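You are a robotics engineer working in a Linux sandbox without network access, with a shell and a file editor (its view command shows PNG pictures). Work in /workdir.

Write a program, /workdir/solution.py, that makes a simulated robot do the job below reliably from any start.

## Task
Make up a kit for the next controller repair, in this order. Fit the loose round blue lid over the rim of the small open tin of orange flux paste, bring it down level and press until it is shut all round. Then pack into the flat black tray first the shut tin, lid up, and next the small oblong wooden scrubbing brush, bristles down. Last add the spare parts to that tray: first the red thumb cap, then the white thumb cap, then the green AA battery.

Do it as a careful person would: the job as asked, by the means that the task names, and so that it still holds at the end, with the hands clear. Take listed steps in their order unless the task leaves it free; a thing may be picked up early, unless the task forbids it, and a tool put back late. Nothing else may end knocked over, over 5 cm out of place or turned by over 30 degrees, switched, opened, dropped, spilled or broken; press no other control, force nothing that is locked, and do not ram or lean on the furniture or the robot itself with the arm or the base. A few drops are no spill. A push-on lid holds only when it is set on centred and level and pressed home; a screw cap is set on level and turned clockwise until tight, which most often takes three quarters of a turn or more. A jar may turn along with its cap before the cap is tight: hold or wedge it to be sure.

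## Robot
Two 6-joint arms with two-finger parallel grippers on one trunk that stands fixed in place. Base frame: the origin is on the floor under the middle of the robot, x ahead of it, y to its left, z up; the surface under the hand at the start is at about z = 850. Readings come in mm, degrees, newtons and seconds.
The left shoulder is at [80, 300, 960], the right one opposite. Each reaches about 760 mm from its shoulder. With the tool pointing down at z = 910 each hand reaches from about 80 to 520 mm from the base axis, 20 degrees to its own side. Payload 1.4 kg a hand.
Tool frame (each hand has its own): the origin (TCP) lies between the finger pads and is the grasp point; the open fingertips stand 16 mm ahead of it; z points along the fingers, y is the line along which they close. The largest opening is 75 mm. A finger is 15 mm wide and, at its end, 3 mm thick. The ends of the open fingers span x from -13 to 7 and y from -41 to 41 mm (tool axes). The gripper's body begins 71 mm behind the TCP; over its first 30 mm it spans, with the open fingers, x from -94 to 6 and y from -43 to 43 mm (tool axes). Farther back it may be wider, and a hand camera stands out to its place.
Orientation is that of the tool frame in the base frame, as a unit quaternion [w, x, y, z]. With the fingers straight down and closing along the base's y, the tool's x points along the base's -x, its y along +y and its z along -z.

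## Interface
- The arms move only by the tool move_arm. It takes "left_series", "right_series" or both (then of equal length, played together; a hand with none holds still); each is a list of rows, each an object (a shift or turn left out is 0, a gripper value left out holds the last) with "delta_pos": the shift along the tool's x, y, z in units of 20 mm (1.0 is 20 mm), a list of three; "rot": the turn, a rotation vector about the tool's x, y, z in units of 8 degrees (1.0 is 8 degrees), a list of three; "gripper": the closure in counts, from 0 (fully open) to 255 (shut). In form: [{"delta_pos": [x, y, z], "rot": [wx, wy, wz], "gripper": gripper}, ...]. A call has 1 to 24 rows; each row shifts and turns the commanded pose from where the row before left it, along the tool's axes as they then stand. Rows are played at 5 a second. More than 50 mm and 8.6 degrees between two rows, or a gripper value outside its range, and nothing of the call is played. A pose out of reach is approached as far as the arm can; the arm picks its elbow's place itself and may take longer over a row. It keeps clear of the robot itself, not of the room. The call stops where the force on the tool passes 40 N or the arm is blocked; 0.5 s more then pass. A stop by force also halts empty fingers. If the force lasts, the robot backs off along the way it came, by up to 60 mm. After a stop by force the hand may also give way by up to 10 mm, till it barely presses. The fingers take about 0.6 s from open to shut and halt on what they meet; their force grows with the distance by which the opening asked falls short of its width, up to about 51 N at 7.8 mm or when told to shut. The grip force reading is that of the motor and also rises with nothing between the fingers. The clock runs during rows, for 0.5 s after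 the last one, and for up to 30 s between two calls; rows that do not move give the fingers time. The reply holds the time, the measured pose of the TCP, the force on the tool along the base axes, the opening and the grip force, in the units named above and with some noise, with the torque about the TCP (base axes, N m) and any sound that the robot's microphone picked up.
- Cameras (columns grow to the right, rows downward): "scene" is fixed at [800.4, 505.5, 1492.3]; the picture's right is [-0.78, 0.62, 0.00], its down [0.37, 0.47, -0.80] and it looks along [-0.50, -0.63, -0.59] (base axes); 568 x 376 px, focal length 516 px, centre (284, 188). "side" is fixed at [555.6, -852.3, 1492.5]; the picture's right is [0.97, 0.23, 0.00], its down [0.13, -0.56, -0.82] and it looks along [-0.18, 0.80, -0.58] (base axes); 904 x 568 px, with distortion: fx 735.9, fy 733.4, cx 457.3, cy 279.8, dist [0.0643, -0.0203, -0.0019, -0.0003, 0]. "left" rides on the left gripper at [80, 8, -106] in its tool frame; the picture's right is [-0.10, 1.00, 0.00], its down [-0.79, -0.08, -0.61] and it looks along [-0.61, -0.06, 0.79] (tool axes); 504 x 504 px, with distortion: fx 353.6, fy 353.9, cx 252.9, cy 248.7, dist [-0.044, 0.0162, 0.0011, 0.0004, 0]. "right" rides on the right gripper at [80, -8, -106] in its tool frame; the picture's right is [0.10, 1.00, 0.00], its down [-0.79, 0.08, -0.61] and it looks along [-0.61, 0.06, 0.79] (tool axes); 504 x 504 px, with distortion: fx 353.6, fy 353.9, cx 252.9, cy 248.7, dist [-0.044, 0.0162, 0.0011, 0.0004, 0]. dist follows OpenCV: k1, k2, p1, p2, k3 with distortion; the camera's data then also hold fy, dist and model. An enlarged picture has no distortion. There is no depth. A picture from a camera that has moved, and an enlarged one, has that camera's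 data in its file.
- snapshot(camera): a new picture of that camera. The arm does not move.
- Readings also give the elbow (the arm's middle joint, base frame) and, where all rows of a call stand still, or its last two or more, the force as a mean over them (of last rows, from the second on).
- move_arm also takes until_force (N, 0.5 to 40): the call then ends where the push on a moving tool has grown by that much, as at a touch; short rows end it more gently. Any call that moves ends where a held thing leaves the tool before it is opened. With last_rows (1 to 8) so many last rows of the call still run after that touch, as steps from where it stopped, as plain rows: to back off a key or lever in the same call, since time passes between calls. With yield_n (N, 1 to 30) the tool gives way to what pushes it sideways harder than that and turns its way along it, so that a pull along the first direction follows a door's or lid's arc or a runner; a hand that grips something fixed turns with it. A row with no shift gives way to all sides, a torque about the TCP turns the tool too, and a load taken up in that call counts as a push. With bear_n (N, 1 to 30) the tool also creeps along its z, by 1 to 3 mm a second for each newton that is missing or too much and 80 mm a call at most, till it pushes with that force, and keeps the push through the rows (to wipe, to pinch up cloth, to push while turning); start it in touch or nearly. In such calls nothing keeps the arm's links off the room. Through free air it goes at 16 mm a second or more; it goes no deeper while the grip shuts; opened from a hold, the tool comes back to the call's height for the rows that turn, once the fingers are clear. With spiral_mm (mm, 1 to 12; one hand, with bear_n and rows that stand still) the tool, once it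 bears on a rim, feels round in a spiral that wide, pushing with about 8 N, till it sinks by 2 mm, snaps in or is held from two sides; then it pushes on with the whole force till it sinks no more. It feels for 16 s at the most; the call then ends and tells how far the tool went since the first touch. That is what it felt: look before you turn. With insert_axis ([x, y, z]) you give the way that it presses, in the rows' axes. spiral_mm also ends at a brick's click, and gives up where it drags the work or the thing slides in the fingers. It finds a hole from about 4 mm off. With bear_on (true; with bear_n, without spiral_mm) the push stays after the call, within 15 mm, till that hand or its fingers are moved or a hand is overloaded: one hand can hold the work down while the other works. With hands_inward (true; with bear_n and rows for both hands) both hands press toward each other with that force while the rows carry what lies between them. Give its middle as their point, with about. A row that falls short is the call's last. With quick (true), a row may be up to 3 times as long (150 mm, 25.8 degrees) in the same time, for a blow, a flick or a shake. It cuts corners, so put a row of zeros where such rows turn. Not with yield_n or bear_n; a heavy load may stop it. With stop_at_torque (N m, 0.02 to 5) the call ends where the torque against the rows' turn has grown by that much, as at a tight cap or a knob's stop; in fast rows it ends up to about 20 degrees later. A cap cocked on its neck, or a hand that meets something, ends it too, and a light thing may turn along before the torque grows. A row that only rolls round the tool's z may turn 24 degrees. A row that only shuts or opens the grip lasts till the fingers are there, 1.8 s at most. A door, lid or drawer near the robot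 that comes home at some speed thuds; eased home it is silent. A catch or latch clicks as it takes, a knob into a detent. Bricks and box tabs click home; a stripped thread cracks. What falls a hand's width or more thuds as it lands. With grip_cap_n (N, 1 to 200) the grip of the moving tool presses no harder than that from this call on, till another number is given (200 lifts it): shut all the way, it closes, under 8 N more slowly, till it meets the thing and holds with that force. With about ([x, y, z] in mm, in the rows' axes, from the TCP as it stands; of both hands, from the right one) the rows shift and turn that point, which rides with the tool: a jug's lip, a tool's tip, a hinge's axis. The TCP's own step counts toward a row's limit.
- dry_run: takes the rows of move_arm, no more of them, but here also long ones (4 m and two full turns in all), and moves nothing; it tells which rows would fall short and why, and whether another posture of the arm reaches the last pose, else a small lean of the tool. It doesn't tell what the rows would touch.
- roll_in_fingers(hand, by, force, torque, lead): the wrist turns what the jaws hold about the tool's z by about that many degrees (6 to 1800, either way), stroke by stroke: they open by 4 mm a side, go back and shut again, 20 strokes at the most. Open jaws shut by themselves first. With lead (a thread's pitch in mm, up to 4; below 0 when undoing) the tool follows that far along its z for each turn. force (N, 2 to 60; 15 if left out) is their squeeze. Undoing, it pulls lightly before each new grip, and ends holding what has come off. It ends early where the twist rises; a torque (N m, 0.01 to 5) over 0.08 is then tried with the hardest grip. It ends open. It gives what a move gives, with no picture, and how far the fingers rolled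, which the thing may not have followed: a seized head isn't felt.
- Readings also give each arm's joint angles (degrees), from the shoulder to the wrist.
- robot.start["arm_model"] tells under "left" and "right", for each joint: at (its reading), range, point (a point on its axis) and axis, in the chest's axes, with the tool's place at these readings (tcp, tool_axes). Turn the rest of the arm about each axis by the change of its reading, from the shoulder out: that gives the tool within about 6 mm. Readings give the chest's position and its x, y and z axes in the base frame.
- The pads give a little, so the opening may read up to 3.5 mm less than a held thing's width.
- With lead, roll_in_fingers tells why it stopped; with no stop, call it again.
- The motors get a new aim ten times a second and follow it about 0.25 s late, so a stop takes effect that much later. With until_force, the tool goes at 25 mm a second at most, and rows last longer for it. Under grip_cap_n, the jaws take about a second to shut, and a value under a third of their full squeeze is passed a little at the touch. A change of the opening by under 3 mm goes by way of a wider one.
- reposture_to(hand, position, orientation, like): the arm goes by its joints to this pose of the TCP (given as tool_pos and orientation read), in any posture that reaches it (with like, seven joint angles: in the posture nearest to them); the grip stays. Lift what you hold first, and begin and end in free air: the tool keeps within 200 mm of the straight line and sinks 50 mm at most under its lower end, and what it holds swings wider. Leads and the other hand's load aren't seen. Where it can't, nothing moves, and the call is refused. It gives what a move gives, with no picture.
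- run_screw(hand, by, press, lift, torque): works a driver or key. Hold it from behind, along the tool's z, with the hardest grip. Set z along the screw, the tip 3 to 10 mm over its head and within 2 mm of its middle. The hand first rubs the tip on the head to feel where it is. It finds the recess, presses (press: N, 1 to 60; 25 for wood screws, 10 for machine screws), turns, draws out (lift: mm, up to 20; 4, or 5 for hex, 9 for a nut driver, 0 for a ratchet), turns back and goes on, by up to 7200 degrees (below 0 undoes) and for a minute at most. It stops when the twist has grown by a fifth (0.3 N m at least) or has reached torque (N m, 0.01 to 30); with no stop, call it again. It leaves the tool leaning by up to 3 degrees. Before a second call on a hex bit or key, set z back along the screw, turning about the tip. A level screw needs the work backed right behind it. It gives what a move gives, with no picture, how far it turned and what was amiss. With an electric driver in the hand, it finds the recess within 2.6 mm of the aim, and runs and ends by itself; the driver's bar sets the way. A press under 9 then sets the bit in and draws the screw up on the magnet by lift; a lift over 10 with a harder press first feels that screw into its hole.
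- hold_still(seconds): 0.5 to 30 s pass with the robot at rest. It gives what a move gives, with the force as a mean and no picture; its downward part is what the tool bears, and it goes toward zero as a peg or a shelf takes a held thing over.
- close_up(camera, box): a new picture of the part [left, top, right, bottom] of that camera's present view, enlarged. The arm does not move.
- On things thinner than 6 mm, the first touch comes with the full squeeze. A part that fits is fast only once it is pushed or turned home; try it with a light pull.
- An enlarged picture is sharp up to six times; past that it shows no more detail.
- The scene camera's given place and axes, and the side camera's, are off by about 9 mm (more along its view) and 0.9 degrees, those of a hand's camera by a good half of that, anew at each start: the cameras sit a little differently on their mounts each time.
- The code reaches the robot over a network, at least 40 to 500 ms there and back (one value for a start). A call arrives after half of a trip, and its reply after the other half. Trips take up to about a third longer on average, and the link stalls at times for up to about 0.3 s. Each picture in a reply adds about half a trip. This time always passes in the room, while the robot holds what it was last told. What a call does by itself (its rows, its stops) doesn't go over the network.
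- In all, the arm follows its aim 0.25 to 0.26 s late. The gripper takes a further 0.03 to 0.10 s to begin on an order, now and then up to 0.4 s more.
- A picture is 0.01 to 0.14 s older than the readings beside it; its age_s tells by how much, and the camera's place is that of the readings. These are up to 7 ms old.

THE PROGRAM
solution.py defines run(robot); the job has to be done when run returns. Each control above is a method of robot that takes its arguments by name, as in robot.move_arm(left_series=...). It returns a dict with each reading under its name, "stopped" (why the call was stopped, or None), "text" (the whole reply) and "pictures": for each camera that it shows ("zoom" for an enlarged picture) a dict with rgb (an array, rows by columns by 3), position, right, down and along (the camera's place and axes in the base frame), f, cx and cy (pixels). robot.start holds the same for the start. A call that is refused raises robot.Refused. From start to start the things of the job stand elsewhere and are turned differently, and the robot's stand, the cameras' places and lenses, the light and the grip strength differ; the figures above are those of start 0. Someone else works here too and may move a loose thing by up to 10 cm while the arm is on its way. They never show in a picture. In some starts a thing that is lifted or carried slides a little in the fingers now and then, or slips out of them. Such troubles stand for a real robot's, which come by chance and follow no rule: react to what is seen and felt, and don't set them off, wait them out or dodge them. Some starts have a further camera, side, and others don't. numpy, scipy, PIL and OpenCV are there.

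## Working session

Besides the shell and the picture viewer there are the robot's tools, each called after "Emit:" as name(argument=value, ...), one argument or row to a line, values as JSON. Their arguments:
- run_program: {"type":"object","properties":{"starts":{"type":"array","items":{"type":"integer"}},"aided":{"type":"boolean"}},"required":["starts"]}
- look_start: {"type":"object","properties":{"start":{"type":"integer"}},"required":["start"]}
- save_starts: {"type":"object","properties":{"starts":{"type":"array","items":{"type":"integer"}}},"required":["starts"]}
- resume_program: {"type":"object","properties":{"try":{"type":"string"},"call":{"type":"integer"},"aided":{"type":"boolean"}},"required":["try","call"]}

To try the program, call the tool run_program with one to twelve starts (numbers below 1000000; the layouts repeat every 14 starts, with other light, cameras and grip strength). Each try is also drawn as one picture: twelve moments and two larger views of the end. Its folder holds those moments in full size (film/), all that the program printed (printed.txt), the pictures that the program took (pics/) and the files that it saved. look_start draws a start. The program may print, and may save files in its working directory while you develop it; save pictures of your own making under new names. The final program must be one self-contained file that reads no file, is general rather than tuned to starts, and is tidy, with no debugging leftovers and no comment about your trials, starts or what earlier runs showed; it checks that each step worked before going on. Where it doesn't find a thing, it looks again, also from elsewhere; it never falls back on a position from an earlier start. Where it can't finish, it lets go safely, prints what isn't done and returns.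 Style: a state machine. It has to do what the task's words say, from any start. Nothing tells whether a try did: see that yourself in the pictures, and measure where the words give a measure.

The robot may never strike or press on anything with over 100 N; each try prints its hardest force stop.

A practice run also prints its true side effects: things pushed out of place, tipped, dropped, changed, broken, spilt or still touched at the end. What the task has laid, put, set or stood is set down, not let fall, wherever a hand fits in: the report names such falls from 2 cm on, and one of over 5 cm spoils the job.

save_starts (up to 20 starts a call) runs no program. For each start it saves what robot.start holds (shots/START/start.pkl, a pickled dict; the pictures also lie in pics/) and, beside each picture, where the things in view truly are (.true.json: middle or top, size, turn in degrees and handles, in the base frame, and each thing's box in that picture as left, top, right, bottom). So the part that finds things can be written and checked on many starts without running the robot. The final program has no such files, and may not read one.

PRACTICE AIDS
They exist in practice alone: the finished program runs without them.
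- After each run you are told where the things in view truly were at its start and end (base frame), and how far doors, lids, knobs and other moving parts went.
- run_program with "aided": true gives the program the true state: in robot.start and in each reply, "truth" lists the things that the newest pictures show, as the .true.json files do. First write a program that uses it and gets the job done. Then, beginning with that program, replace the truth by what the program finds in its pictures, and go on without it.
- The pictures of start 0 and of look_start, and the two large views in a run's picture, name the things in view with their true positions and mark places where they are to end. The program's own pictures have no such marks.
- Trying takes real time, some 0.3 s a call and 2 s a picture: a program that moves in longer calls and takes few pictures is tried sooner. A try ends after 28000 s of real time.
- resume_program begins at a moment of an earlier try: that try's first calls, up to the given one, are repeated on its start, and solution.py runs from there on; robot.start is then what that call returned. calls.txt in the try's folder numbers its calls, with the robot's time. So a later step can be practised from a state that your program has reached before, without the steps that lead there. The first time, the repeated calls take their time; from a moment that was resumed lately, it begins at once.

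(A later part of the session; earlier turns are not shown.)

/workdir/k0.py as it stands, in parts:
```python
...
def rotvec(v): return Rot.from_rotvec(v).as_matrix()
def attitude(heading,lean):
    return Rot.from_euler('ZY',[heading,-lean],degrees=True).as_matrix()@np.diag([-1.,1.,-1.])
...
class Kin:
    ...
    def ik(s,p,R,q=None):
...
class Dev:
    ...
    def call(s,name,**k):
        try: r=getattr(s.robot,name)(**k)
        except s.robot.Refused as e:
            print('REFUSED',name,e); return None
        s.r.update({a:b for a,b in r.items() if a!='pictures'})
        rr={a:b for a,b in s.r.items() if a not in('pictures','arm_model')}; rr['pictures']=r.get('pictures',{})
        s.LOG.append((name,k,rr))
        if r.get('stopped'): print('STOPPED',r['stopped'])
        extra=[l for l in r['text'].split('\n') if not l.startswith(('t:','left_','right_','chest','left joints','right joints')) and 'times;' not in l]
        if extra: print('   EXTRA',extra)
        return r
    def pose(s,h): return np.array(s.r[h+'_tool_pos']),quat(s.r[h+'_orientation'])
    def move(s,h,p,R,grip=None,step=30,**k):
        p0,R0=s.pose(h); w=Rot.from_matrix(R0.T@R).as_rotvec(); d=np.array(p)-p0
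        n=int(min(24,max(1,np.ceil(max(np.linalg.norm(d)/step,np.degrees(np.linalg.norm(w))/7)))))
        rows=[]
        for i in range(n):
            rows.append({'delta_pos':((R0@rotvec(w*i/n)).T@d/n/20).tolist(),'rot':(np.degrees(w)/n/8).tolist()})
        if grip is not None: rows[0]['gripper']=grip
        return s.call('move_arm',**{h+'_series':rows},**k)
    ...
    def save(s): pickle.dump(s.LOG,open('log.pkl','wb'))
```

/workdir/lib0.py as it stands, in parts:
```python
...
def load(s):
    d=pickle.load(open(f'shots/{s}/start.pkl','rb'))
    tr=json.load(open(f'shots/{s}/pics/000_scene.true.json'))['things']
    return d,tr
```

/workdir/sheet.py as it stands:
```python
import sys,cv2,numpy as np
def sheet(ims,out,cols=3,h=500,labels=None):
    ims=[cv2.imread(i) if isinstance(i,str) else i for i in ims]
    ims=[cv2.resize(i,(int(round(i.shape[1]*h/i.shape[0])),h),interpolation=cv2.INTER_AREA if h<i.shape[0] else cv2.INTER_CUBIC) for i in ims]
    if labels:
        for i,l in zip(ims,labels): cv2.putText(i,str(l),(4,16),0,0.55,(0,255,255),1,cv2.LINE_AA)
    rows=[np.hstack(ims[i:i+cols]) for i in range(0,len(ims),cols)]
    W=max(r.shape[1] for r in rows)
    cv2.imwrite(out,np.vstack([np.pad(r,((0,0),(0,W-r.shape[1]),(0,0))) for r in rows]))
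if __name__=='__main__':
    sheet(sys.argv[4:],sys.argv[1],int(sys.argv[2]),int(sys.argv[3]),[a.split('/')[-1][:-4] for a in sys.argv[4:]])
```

View /workdir/v/a.png

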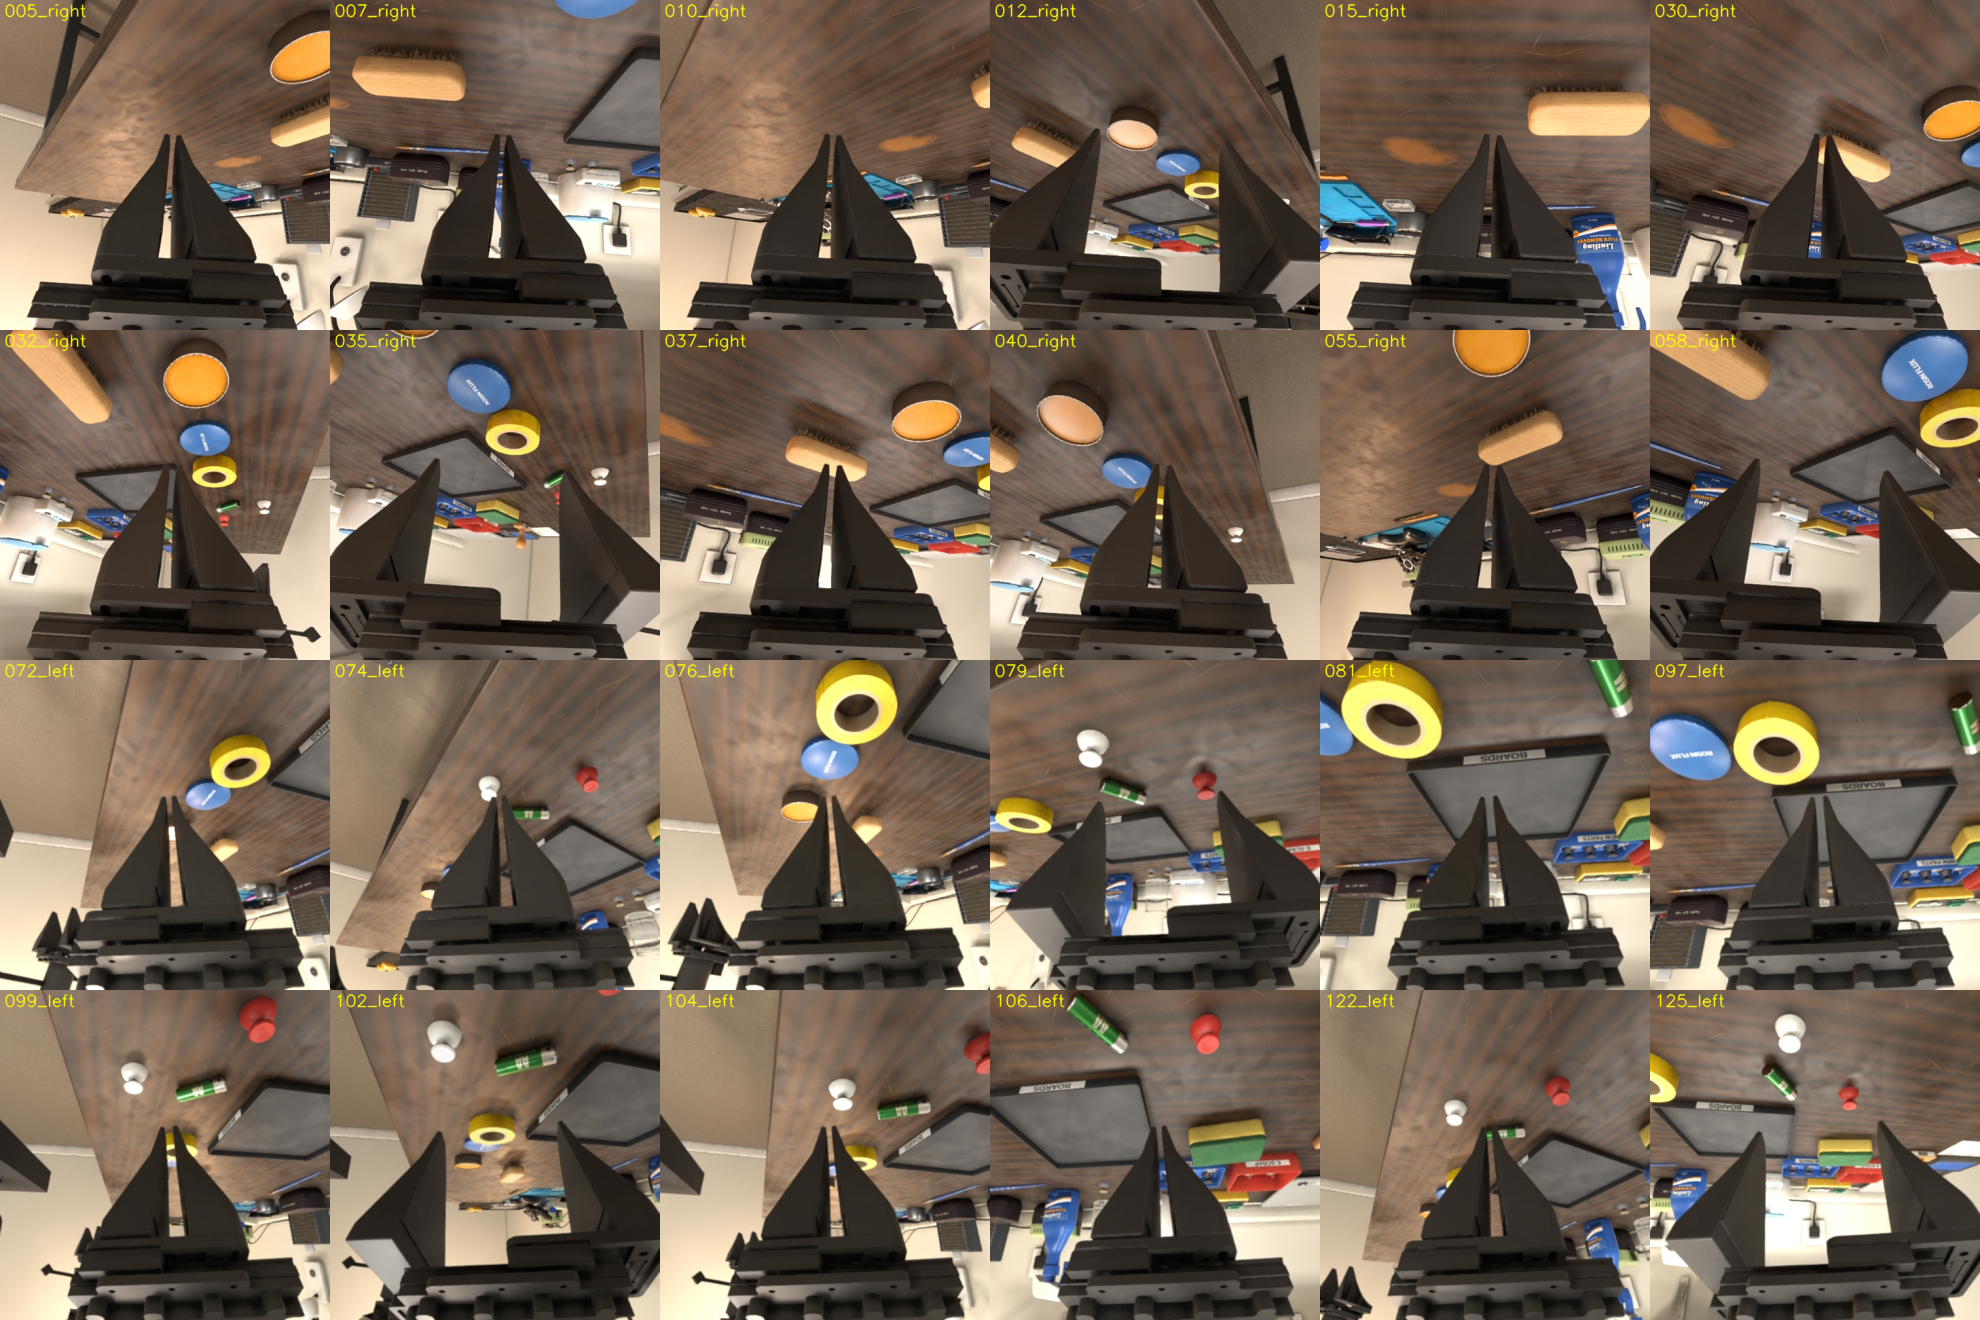

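```bash
cd /workdir; cat > cam0.py <<'E'
import numpy as np, cv2, pickle
from k0 import *
class Cam:
    def __init__(s,p):
        s.rgb=p['rgb']; s.c=np.array(p['position'],float); s.R=Rot.from_matrix(np.array([p['right'],p['down'],p['along']]).T).as_matrix()
        s.f=np.array([p['f'],p.get('fy',p['f'])]); s.cc=np.array([p['cx'],p['cy']])-0.5; s.k=p.get('dist')
    def proj(s,P,c=None,R=None):
        c=s.c if c is None else c; R=s.R if R is None else R
        Q=(P-c)@R; z=np.maximum(Q[...,2],1e-3); x=Q[...,0]/z; y=Q[...,1]/z
        if s.k is not None:
            k1,k2,p1,p2,k3=s.k; r=np.minimum(x*x+y*y,1.5); g=1+k1*r+k2*r*r+k3*r**3
            xc=np.clip(x,-1.2,1.2); yc=np.clip(y,-1.2,1.2)
            x,y=x*g+2*p1*xc*yc+p2*(r+2*xc*xc),y*g+p1*(r+2*yc*yc)+2*p2*xc*yc
        return np.stack([x,y],-1)*s.f+s.cc
def sample(im,uv): return cv2.remap(im,uv[...,0].astype(np.float32),uv[...,1].astype(np.float32),cv2.INTER_LINEAR)
E
cat > t2.py <<'E'
from cam0 import *
S=0.5
X,Y=np.meshgrid(np.arange(280,760,S),np.arange(-520,360,S),indexing='ij'); G=np.stack([X,Y,X*0+850],-1)
out=[]
for st in(7,13):
    L=pickle.load(open(f'runs/003_start{st}/log.pkl','rb'))
    acc=0;w=0
    for n,k,r in L:
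        if n=='close_up':
            c=Cam(r['pictures']['zoom']); uv=c.proj(G); m=np.zeros(c.rgb.shape[:2],np.uint8); m[1:-1,1:-1]=1; m=cv2.distanceTransform(m,cv2.DIST_L2,3)**2
            ww=sample(m,uv)[...,None]; acc=acc+sample(c.rgb,uv)*ww; w=w+ww
    print(k,c.f,c.cc,c.R[:,2],c.rgb.shape)
    out.append((acc/(w+1e-6)).astype(np.uint8))
cv2.imwrite('v/a.png',cv2.resize(np.vstack(out),None,fx=.7,fy=.7,interpolation=cv2.INTER_AREA)[...,::-1])
E
python3 t2.py
```

```text
{'camera': 'side', 'box': [581, 201, 752, 340]} [2341.4 2341.4] [-397.7  322.3] [-0.35841144  0.41728997 -0.83511096] (571, 904, 3)
{'camera': 'side', 'box': [577, 215, 736, 337]} [2840. 2840.] [-471.6  301.9] [-0.49429183  0.38039786 -0.78164765] (571, 904, 3)
```

View /workdir/v/a.png

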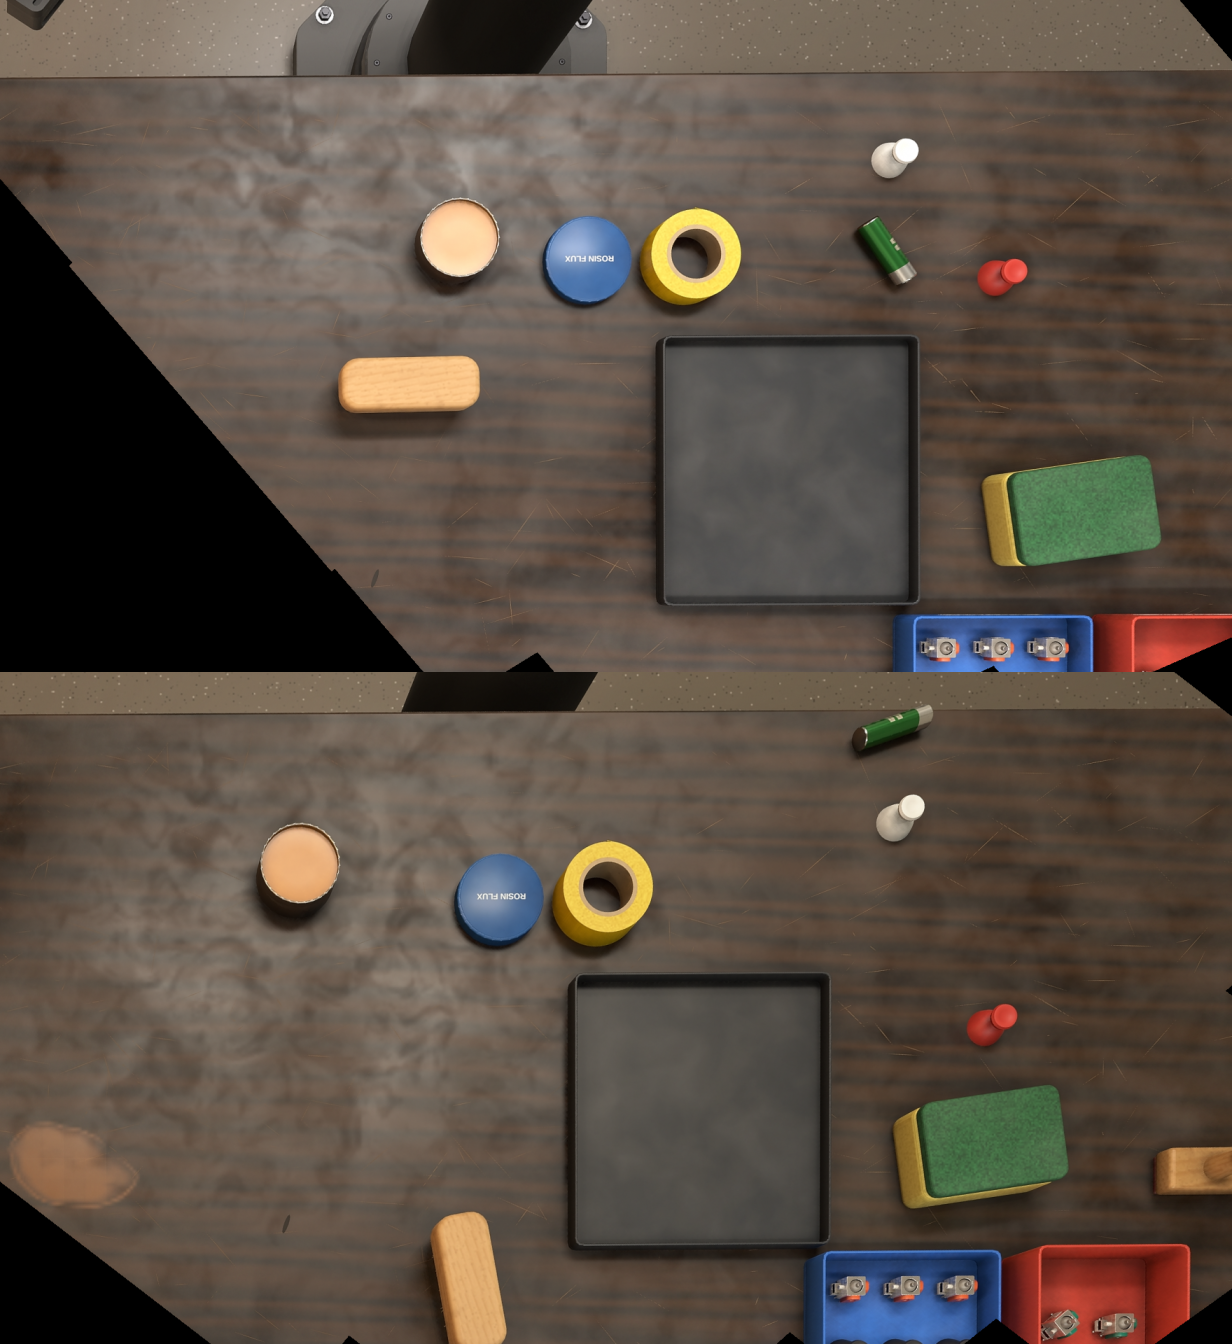

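```bash
cd /workdir; sed -i "s/and 'times;' not in l\]/and 'times;' not in l and l!='taken']/" k0.py; cat >> k0.py <<'E'
    def goto(s,h,p,R,grip=None,tol=2,n=3):
        for i in range(n):
            s.move(h,p,R,grip if i==0 else None)
            if np.linalg.norm(s.pose(h)[0]-p)<tol: break
E
cat k0.py > solution.py; cat >> solution.py <<'E'
def run(robot):
    D=Dev(robot)
    T={}
    for t in robot.start['truth']:
        if 'centre' in t: T.setdefault(t['name'],[]).append(np.array(t['centre']))
    for h in('left','right'):
        p,R=D.pose(h); D.move(h,p+[0,0,70],R)
    def fixed(h):
        for cam in('side','scene'):
            c=robot.start['pictures'][cam]; p,R=D.pose(h)
            P=np.array([p+R@[a,b,cc] for a in(-100,110) for b in(-60,60) for cc in(20,-140)])-c['position']
            u=P@c['right']/(P@c['along'])*c['f']+c['cx']; v=P@c['down']/(P@c['along'])*c['f']+c['cy']
            D.call('close_up',camera=cam,box=[int(max(0,u.min())),int(max(0,v.min())),int(min(c['rgb'].shape[1],u.max())),int(min(c['rgb'].shape[0],v.max()))])
    for h,sy,things in(('right',-1,[(T['flux tin lid'][0],50),(T['flux tin'][0],48),(T['board brush'][0],68)]),('left',1,[(T['spare thumb cap'][0],32),(T['spare thumb cap'][1],32),(T['aa battery'][0],44)])):
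        K=Kin(robot.start,h)
        home=np.array([300,sy*480,960]),attitude(sy*35,10)
        for c,rad in things:
            az=np.degrees(np.arctan2(c[1]-sy*300,c[0]-60))
            for dh,ln,ahead,z in((0,35,35,905),(50,20,55,915),(-50,25,75,935),(0,15,30,905)):
                R=attitude(az+dh,ln); a=np.radians(az+dh); p=np.array([c[0]+(ahead-45)*np.cos(a),c[1]+(ahead-45)*np.sin(a),z])
                while K.ik(p,R) is None and ln<45: ln+=4; R=attitude(az+dh,ln)
                D.goto(h,p,R,n=2); r=D.call('snapshot',camera=h)['pictures'][h]
                P=c-r['position']; d=P@r['along']; u=P@r['right']/d*r['f']+r['cx']; v=P@r['down']/d*r['f']+r['cy']; w=rad/d*r['f']
                D.call('close_up',camera=h,box=[int(np.clip(x,0,504)) for x in(u-w,v-w,u+w,v+w)])
                if dh==0 and ln>=35: fixed(h)
        D.move(h,*home)
    D.save()
E
```

```text
(no output)
```

Emit:
run_program(
  starts=[7,11],
  aided=true,
)

```text
start 7: the program ran to its end; ended at 96 s after 107 calls; force stops 0; side effects: none; picture: runs/004_start7/film.png
truly, at the start (base frame, mm): flux tin middle [458.0, -204.0, 859.0], turned 44.0 degrees; board tray top [620.0, 30.0, 852.0], turned -90.0 degrees; board brush middle [561.0, -241.0, 867.0], turned 91.0 degrees; spare thumb cap middle [483.0, 181.0, 859.0], turned 72.0 degrees; spare thumb cap middle [399.0, 106.0, 859.0], turned -49.0 degrees; aa battery middle [466.0, 100.0, 857.0], turned -146.0 degrees; flux tin lid middle [470.0, -110.0, 854.0], turned -90.0 degrees; sponge middle [650.0, 220.0, 866.0]; insulating tape middle [470.0, -40.0, 859.0], turned -90.0 degrees; rubber stamp middle [665.0, 385.0, 889.0], turned -90.0 degrees; repair ticket middle [637.0, 500.0, 850.0], turned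 -90.0 degrees; board tray middle [620.0, 30.0, 856.0], turned -90.0 degrees; new joystick module middle [746.0, 210.0, 863.0], turned -90.0 degrees; new joystick module middle [746.0, 172.0, 863.0], turned -90.0 degrees; scrap tray middle [770.0, 300.0, 867.0], turned -90.0 degrees; worn joystick module middle [773.0, 283.0, 863.0], turned -50.0 degrees
truly, at the end (base frame, mm): flux tin middle [458.0, -204.0, 859.0], turned 44.0 degrees; board tray top [620.0, 30.0, 852.0], turned -90.0 degrees; board brush middle [561.0, -241.0, 867.0], turned 91.0 degrees; spare thumb cap middle [483.0, 181.0, 859.0], turned 72.0 degrees; spare thumb cap middle [399.0, 106.0, 859.0], turned -49.0 degrees; aa battery middle [416.0, 16.0, 857.0], turned -146.0 degrees; repair ticket middle [637.0, 500.0, 850.0], turned -90.0 degrees; rubber stamp middle [665.0, 385.0, 889.0], turned -90.0 degrees; tweezers middle [691.0, -618.0, 853.0], turned -90.0 degrees; flux tin lid middle [470.0, -110.0, 854.0], turned -90.0 degrees; tweezers leg middle [696.0, -620.0, 853.0], turned to -0.0 degrees (shut 0.0, open 4.0); sponge middle [650.0, 220.0, 866.0]; ink pad middle [750.0, 495.0, 858.0], turned -90.0 degrees; pry tool middle [716.0, -605.0, 852.0], turned -94.0 degrees
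truly, parts that move: flux remover spray trigger turns from 0 (shut) to 20 (open) degrees: -0 at the start, -0 to -0 on the way, -0 at the end; tweezers leg turns from 0 (shut) to 4 (open) degrees: -0 at the start, -0 to -0 on the way, -0 at the end

start 11: the program ran to its end; ended at 91 s after 108 calls; force stops 0; side effects: none; picture: runs/004_start11/film.png
truly, at the start (base frame, mm): flux tin middle [453.0, -259.0, 859.0], turned -123.0 degrees; board tray top [620.0, -20.0, 852.0], turned -90.0 degrees; board brush middle [582.0, -185.0, 867.0], turned -32.0 degrees; spare thumb cap middle [554.0, 120.0, 859.0], turned 86.0 degrees; spare thumb cap middle [362.0, 101.0, 859.0], turned 11.0 degrees; aa battery middle [389.0, -19.0, 857.0], turned 134.0 degrees; flux tin lid middle [470.0, -160.0, 854.0], turned -90.0 degrees; insulating tape middle [470.0, -90.0, 859.0], turned -90.0 degrees; rubber stamp middle [665.0, 335.0, 889.0], turned -90.0 degrees; sponge middle [650.0, 170.0, 866.0]; repair ticket middle [637.0, 450.0, 850.0], turned -90.0 degrees; board tray middle [620.0, -20.0, 856.0], turned -90.0 degrees; ink pad middle [750.0, 445.0, 858.0], turned -90.0 degrees; new joystick module middle [746.0, 160.0, 863.0], turned -90.0 degrees; scrap tray middle [770.0, 250.0, 867.0], turned -90.0 degrees; worn joystick module middle [773.0, 272.0, 863.0], turned -90.0 degrees
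truly, at the end (base frame, mm): flux tin middle [453.0, -259.0, 859.0], turned -123.0 degrees; board tray top [620.0, -20.0, 852.0], turned -90.0 degrees; board brush middle [522.0, -215.0, 867.0], turned 9.0 degrees; spare thumb cap middle [554.0, 120.0, 859.0], turned 86.0 degrees; spare thumb cap middle [362.0, 101.0, 859.0], turned 11.0 degrees; aa battery middle [389.0, -19.0, 857.0], turned 134.0 degrees; repair ticket middle [637.0, 450.0, 850.0], turned -90.0 degrees; flux tin lid middle [470.0, -160.0, 854.0], turned -90.0 degrees; rubber stamp middle [665.0, 335.0, 889.0], turned -90.0 degrees; insulating tape middle [470.0, -90.0, 859.0], turned -90.0 degrees; tweezers middle [691.0, -668.0, 853.0], turned -90.0 degrees; ink pad middle [750.0, 445.0, 858.0], turned -90.0 degrees; tweezers leg middle [696.0, -670.0, 853.0], turned to -0.0 degrees (shut 0.0, open 4.0)
truly, parts that move: flux remover spray trigger turns from 0 (shut) to 20 (open) degrees: -0 at the start, -0 to -0 on the way, -0 at the end; tweezers leg turns from 0 (shut) to 4 (open) degrees: -0 at the start, -0 to -0 on the way, -0 at the end
```

```bash
cd /workdir; cat > t3.py <<'E'
import pickle
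from sheet import sheet
L=pickle.load(open('runs/004_start11/log.pkl','rb'))
ims=[(i,r['pictures']['zoom']['rgb'][...,::-1]) for i,(n,k,r) in enumerate(L) if n=='close_up' and k['camera'] in('left','right')]
sheet([b for a,b in ims],'v/a.png',6,320,[a for a,b in ims])
ims=[(i,r['pictures']['zoom']['rgb'][...,::-1]) for i,(n,k,r) in enumerate(L) if n=='close_up' and k['camera'] not in('left','right')]
sheet([b for a,b in ims],'v/b.png',4,300,[a for a,b in ims])
E
python3 t3.py
```

```text
(no output)
```

View /workdir/v/a.png

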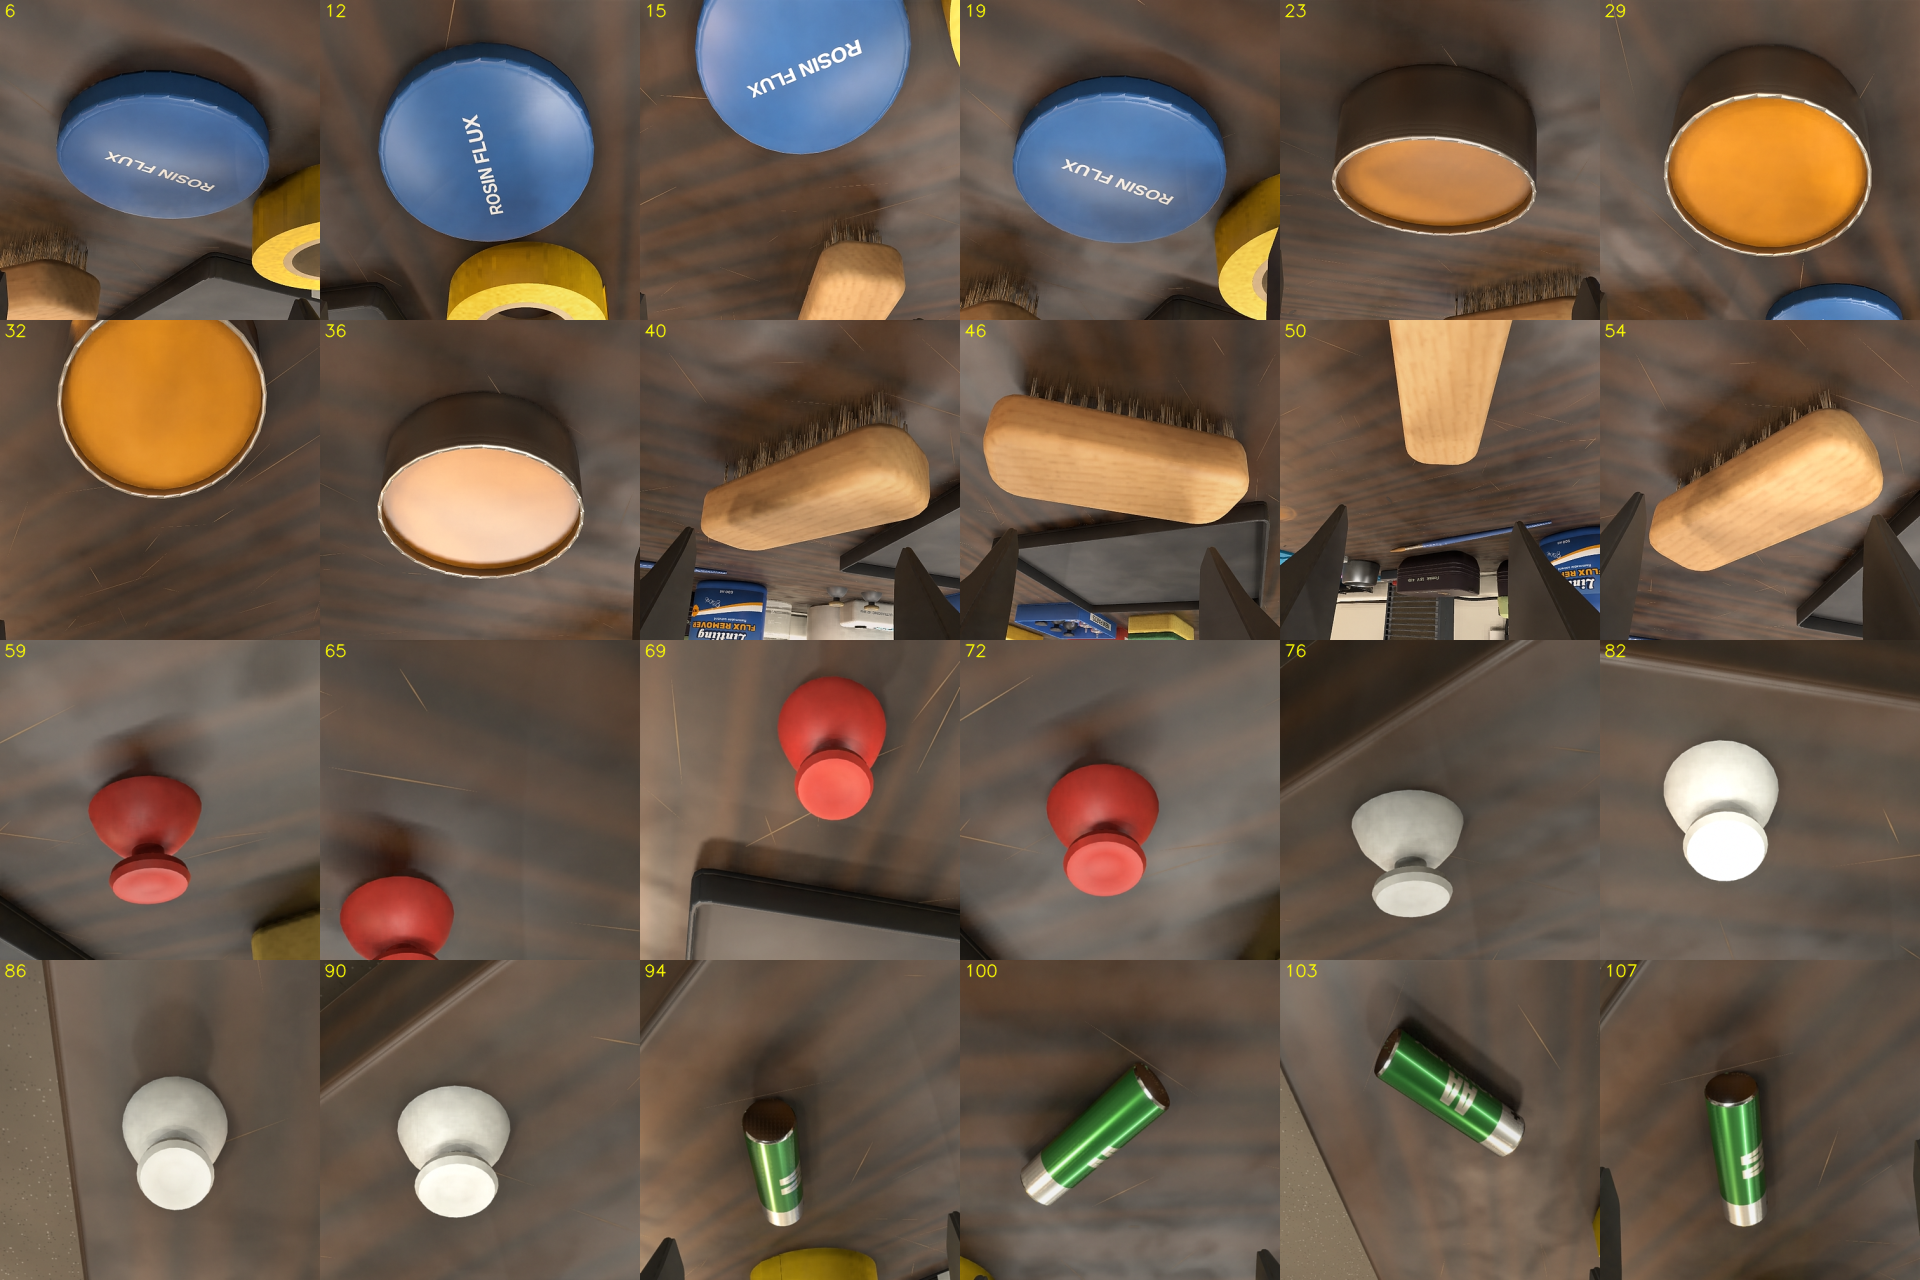

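View /workdir/v/b.png

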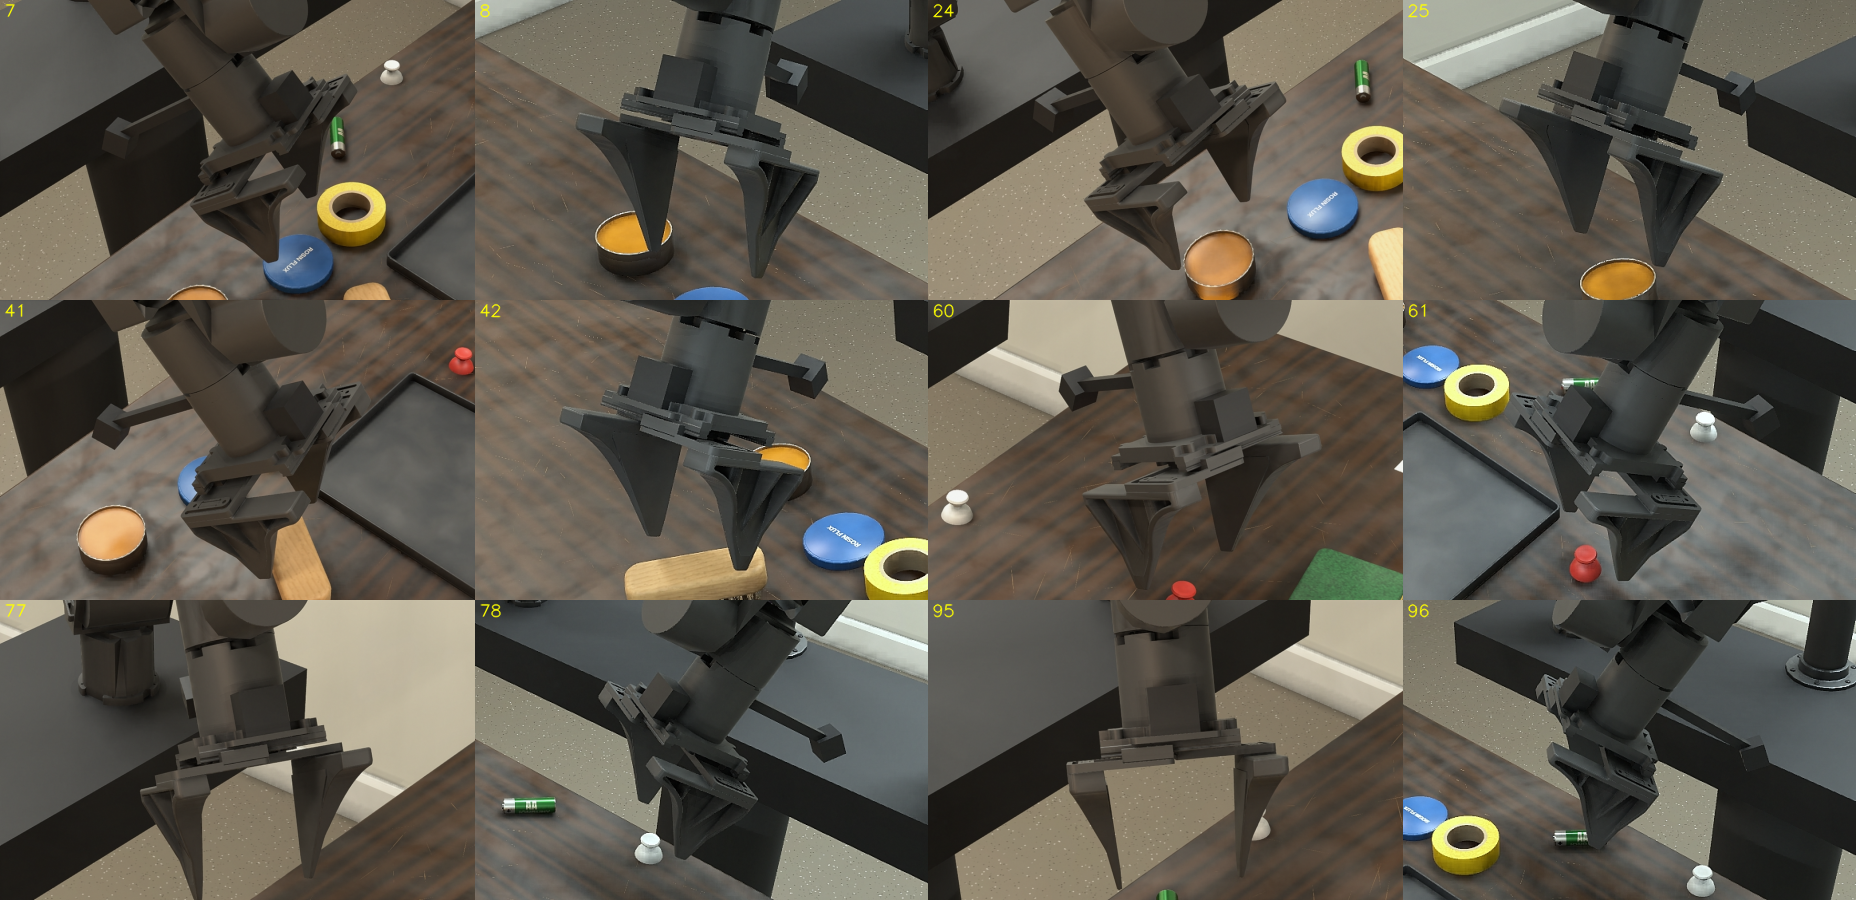

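```bash
cd /workdir; cat > fit0.py <<'E'
from cam0 import *
from scipy.optimize import least_squares
def lathe(prof,n=48):
    a=np.arange(n)*2*np.pi/n
    return np.vstack([np.c_[r*np.cos(a),r*np.sin(a),0*a+z] for r,z in prof])
def slab(L,W,rc,prof,n=8):
    P=[]
    for inset,z in prof:
        for k,(sx,sy) in enumerate(((1,1),(-1,1),(-1,-1),(1,-1))):
            a=np.linspace(k,k+1,n)*np.pi/2
            P.append(np.c_[sx*(L/2-rc)+(rc-inset)*np.cos(a),sy*(W/2-rc)+(rc-inset)*np.sin(a),0*a+z])
    return np.vstack(P)
MK={'lid':lambda s:[lathe([(31,0),(31,s[0]),(31-s[1],s[2])],96)],
    'tape':lambda s:[lathe([(31,0),(31,19)],96)],
    'tin':lambda s:[lathe([(s[0],s[1])],96)],
    'cap':lambda s:[lathe([(12.3,0),(s[0],3),(s[1],6),(s[2],9),(5,11)]),lathe([(s[3],s[4]),(s[5],s[6])])],
    'brush':lambda s:[slab(95,36,s[0],[(s[1],s[2]),(0,s[3]),(0,s[4]),(s[5]*.3,34-.3*(34-s[4])),(s[5],34)])]}
SP={'lid':[6.5,1.2,7.8],'tape':[],'tin':[27,17.8],'cap':[11.8,10.5,8,9,16.5,8,18.7],'brush':[11,2,16,18,29,5]}
CH={'lid':[-1,0,1],'tape':[0.5,0.5,-1],'tin':[0,0,1],'red':[1,-1,0],'white':[0,.5,.5],'brush':[1,.3,-.6]}
def shp(k): return 'cap' if k in('red','white') else k
def outline(parts,proj,n=80):
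    U=[proj(P) for P in parts]; H=[cv2.convexHull(u.astype(np.float32),returnPoints=False)[:,0] for u in U]
    out=[];off=0
    for i,(u,h) in enumerate(zip(U,H)):
        a,b=h,np.roll(h,-1); d=u[b]-u[a]; l=np.linalg.norm(d,axis=1)+1e-9; cs=np.r_[0,np.cumsum(l)]
        s=(np.arange(n)+.5)*cs[-1]/n; j=np.searchsorted(cs,s)-1; w=(s-cs[j])/l[j]
        uv=u[a[j]]+d[j]*w[:,None]; nn=np.c_[d[j,1],-d[j,0]]/l[j,None]
        keep=np.ones(n,bool)
        for k in range(len(U)):
            if k!=i: keep&=np.array([cv2.pointPolygonTest(U[k][H[k]].astype(np.float32),tuple(map(float,p)),True)<-0.02*cs[-1] for p in uv])
        out.append((a[j][keep]+off,b[j][keep]+off,w[keep],uv[keep],nn[keep])); off+=len(u)
    return [np.concatenate(x) for x in zip(*out)]
def edges(im,uv,nn,reach,ridge=0,mask=None):
    t=np.arange(-reach-2-ridge,reach+2.1+ridge,.5); P=uv[:,None]+nn[:,None]*t[None,:,None]; tt=np.c_[-nn[:,1],nn[:,0]][:,None]
    pr=sum(sample(im,P+tt*k) for k in(-1.5,0,1.5))/3
    if ridge:
        m=int(round(ridge*2)); g=pr[:,m:-m]-(pr[:,:-2*m]+pr[:,2*m:])/2; t=t[m:-m]
    else: g=pr[:,:-4]-pr[:,4:]; t=t[2:-2]
    j=np.clip(g.argmax(1),1,len(t)-2); i=np.arange(len(j)); a,b,c=g[i,j-1],g[i,j],g[i,j+1]
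    o=t[j]+.5*np.clip(.5*(a-c)/np.minimum(a-2*b+c,-1e-6),-1,1); q=uv+nn*o[:,None]
    ok=(b>5)&(q>4).all(1)&(q<np.array(im.shape[::-1])-5).all(1)
    if mask is not None: ok&=sample(mask,q[None])[0]<1
    return q,ok
def chan(c,k): return cv2.GaussianBlur(c.rgb.astype(np.float32)@np.array(CH[k],np.float32),(0,0),.8)
def cmask(rgb,k):
    r,g,b=[rgb[...,i].astype(float) for i in range(3)]
    return {'lid':(b-r>25),'tape':(g-b>60)&(g>.8*r),'red':(r-g>55)&(g-b<25),'white':(b>150)&(g>150),'tin':(r>150)&(r-b>70)&(g<.8*r)&(g-b>20),'brush':(r>150)&(r-b>70)&(g<.85*r)&(g-b>20)}[k].astype(np.uint8)
def truths(r):
    T={};caps=['red','white']
    for t in r['truth']:
        k={'flux tin':'tin','flux tin lid':'lid','insulating tape':'tape','board brush':'brush','aa battery':'battery'}.get(t['name'])
        if t['name']=='spare thumb cap' and caps: k=caps.pop(0)
        if t['name']=='board tray' and 'top' in t: T['tray']=(np.array(t['top'])-[0,0,2],t['yaw'])
        if k: T[k]=(np.array(t['centre'][:2]+[t['foot_top_z'][0]]),t['yaw'])
    return T
E
cat > t4.py <<'E'
from fit0 import *
from sheet import sheet
# shape fit on zooms
obs={k:[] for k in('lid','tin','brush','red','white')}
for st in(7,11):
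    L=pickle.load(open(f'runs/004_start{st}/log.pkl','rb'))
    Z=[r for n,k,r in L if n=='close_up' and k['camera'] in('left','right')]
    for i,r in enumerate(Z[:20]):
        k=list(obs)[i//4]; T=truths(L[0][2]); T.update(truths(r)); c=Cam(r['pictures']['zoom']); p,yaw=T[k]
        n,lab,stt,cen=cv2.connectedComponentsWithStats(cmask(c.rgb,k)); j=1+stt[1:,4].argmax()
        if stt[j,0]==0 or stt[j,1]==0 or stt[j,0]+stt[j,2]>=c.rgb.shape[1] or stt[j,1]+stt[j,3]>=c.rgb.shape[0]: continue
        P=np.vstack(MK[shp(k)](SP[shp(k)]))@rotvec([0,0,np.radians(yaw)]).T
        def f(x):
            u=c.proj(P+x); return np.r_[u.min(0)-stt[j,:2],u.max(0)-stt[j,:2]-stt[j,2:4],(x[2]-850)*1]
        obs[k].append([c,np.r_[least_squares(f,p).x,0,0,yaw],k])
def Rof(x): return rotvec(np.radians([x[3],x[4],0]))@rotvec([0,0,np.radians(x[5])])
ims=[]
for name,O in(('lid',obs['lid']),('tin',obs['tin']),('brush',obs['brush']),('cap',obs['red']+obs['white'])):
    s=np.array(SP[name],float); s0=s.copy()
    for it,reach in enumerate((20,12,8,5,4,3,3)):
        M=[]
        for c,x,k in O:
            a,b,w,uv,nn=outline(MK[name](s),lambda P:c.proj(P@Rof(x).T+x[:3])); q,ok=edges(chan(c,k),uv,nn,reach,5 if k=='tin' else 0); M.append((a[ok],b[ok],w[ok,None],q[ok],nn[ok]))
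        def f(v,sep=False):
            P=np.vstack(MK[name](v[:len(s)])); R=[]
            for i,((c,x0,k),(a,b,w,q,nn)) in enumerate(zip(O,M)):
                x=v[len(s)+6*i:][:6]; R.append(np.r_[((c.proj((P[a]*(1-w)+P[b]*w)@Rof(x).T+x[:3])-q)*nn).sum(1),x[3:5]*.1,(x[5]-x0[5])*(.01 if name=='brush' else 10)])
            return R if sep else np.concatenate(R+[(v[:len(s)]-s0)*(.5 if it>1 and name!='tin' else 100)])
        v=least_squares(f,np.concatenate([s]+[o[1] for o in O]),loss='soft_l1',f_scale=.7,max_nfev=15).x; s=v[:len(s)]
        for i,o in enumerate(O): o[1]=v[len(s)+6*i:][:6]
    print(name,s.round(2))
    for (c,x,k),r,m in zip(O,f(v,True),M):
        print('  ',k,x.round(1),np.median(abs(r)).round(2),len(r))
        im=c.rgb[...,::-1].copy()
        for u in outline(MK[name](s),lambda P:c.proj(P@Rof(x).T+x[:3]))[3]: cv2.circle(im,tuple(np.round(u).astype(int).tolist()),2,(0,255,0),-1)
        ims.append(cv2.resize(im,(504,504)))
sheet(ims[::2],'v/a.png',6,300)
E
time python3 t4.py
```

```text
lid [6.92 0.93 7.96]
   lid [ 466.1 -108.4  839.8    0.9    3.8  -90. ] 0.26 83
   lid [ 4.602e+02 -1.136e+02  8.450e+02 -1.000e-01  4.000e+00 -9.000e+01] 0.27 83
   lid [ 4.650e+02 -1.099e+02  8.446e+02  3.000e-01  3.300e+00 -9.000e+01] 0.23 83
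   lid [ 4.612e+02 -1.630e+02  8.550e+02 -2.000e-01  1.900e+00 -9.000e+01] 0.24 83
   lid [ 465.8 -166.8  859.1   -1.2    1.7  -90. ] 0.26 83
   lid [ 4.653e+02 -1.623e+02  8.597e+02 -8.000e-01  1.700e+00 -9.000e+01] 0.2 83
tin [27.  17.8]
   tin [ 452.6 -202.3  843.3    1.7    3.1   44. ] 0.25 83
   tin [ 4.475e+02 -2.057e+02  8.487e+02  7.000e-01  3.900e+00  4.400e+01] 0.25 83
   tin [ 451.7 -203.2  848.5    1.     3.1   44. ] 0.26 83
   tin [ 4.413e+02 -2.620e+02  8.587e+02  1.000e-01  1.400e+00 -1.230e+02] 0.32 83
   tin [ 4.463e+02 -2.661e+02  8.626e+02 -8.000e-01  1.800e+00 -1.230e+02] 0.29 83
   tin [ 449.1 -259.5  855.1   -1.3    5.7 -123. ] 0.65 83
brush [12.25  0.42 16.58 18.16 30.25  4.49]
   brush [ 556.  -238.5  841.8    1.8    2.9   89.1] 0.16 83
   brush [ 5.524e+02 -2.416e+02  8.488e+02  8.000e-01  2.800e+00  8.870e+01] 0.09 83
   brush [ 554.9 -237.   847.3    0.9    2.8   88.4] 0.13 74
   brush [ 5.714e+02 -1.870e+02  8.574e+02  4.000e-01  6.000e-01 -3.470e+01] 0.27 83
   brush [ 5.769e+02 -1.960e+02  8.609e+02 -3.000e-01  1.100e+00 -3.390e+01] 0.22 83
   brush [ 5.745e+02 -1.892e+02  8.626e+02 -3.000e-01  1.100e+00 -3.360e+01] 0.13 83
cap [11.34  9.62  8.    8.61 17.06  7.83 18.68]
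   red [490.2 180.4 851.3   1.9  -1.8  72. ] 0.18 129
   red [484.1 185.8 849.6   1.5  -0.   72. ] 0.1 107
   red [ 4.942e+02  1.774e+02  8.504e+02  7.000e-01 -2.000e+00  7.200e+01] 0.12 102
   red [488.4 181.6 849.2   1.2  -1.   72. ] 0.13 111
   red [562.7 112.2 853.9  -2.   -1.9  86. ] 0.12 129
   red [563.6 108.2 853.3  -2.6  -2.2  86. ] 0.1 107
   red [561.9 111.6 849.7  -2.5  -1.8  86. ] 0.11 110
   white [406.5 103.7 852.    1.2  -1.7 -49. ] 0.09 128
   white [ 4.022e+02  1.093e+02  8.503e+02  1.200e+00 -5.000e-01 -4.900e+01] 0.1 107
   white [ 4.097e+02  9.920e+01  8.512e+02 -1.000e-01 -2.000e+00 -4.900e+01] 0.13 103
   white [ 4.055e+02  1.047e+02  8.501e+02  4.000e-01 -1.700e+00 -4.900e+01] 0.09 111
   white [367.7  87.2 855.5  -2.5  -1.1  11. ] 0.1 129
   white [ 3.678e+02  9.360e+01  8.494e+02 -2.800e+00 -6.000e-01  1.100e+01] 0.12 107
   white [364.9  82.1 851.   -3.3  -1.2  11. ] 0.1 103
   white [366.9  89.5 849.9  -3.1  -1.2  11. ] 0.11 110
real	0m11.298s
user	0m20.296s
sys	0m0.414s
```

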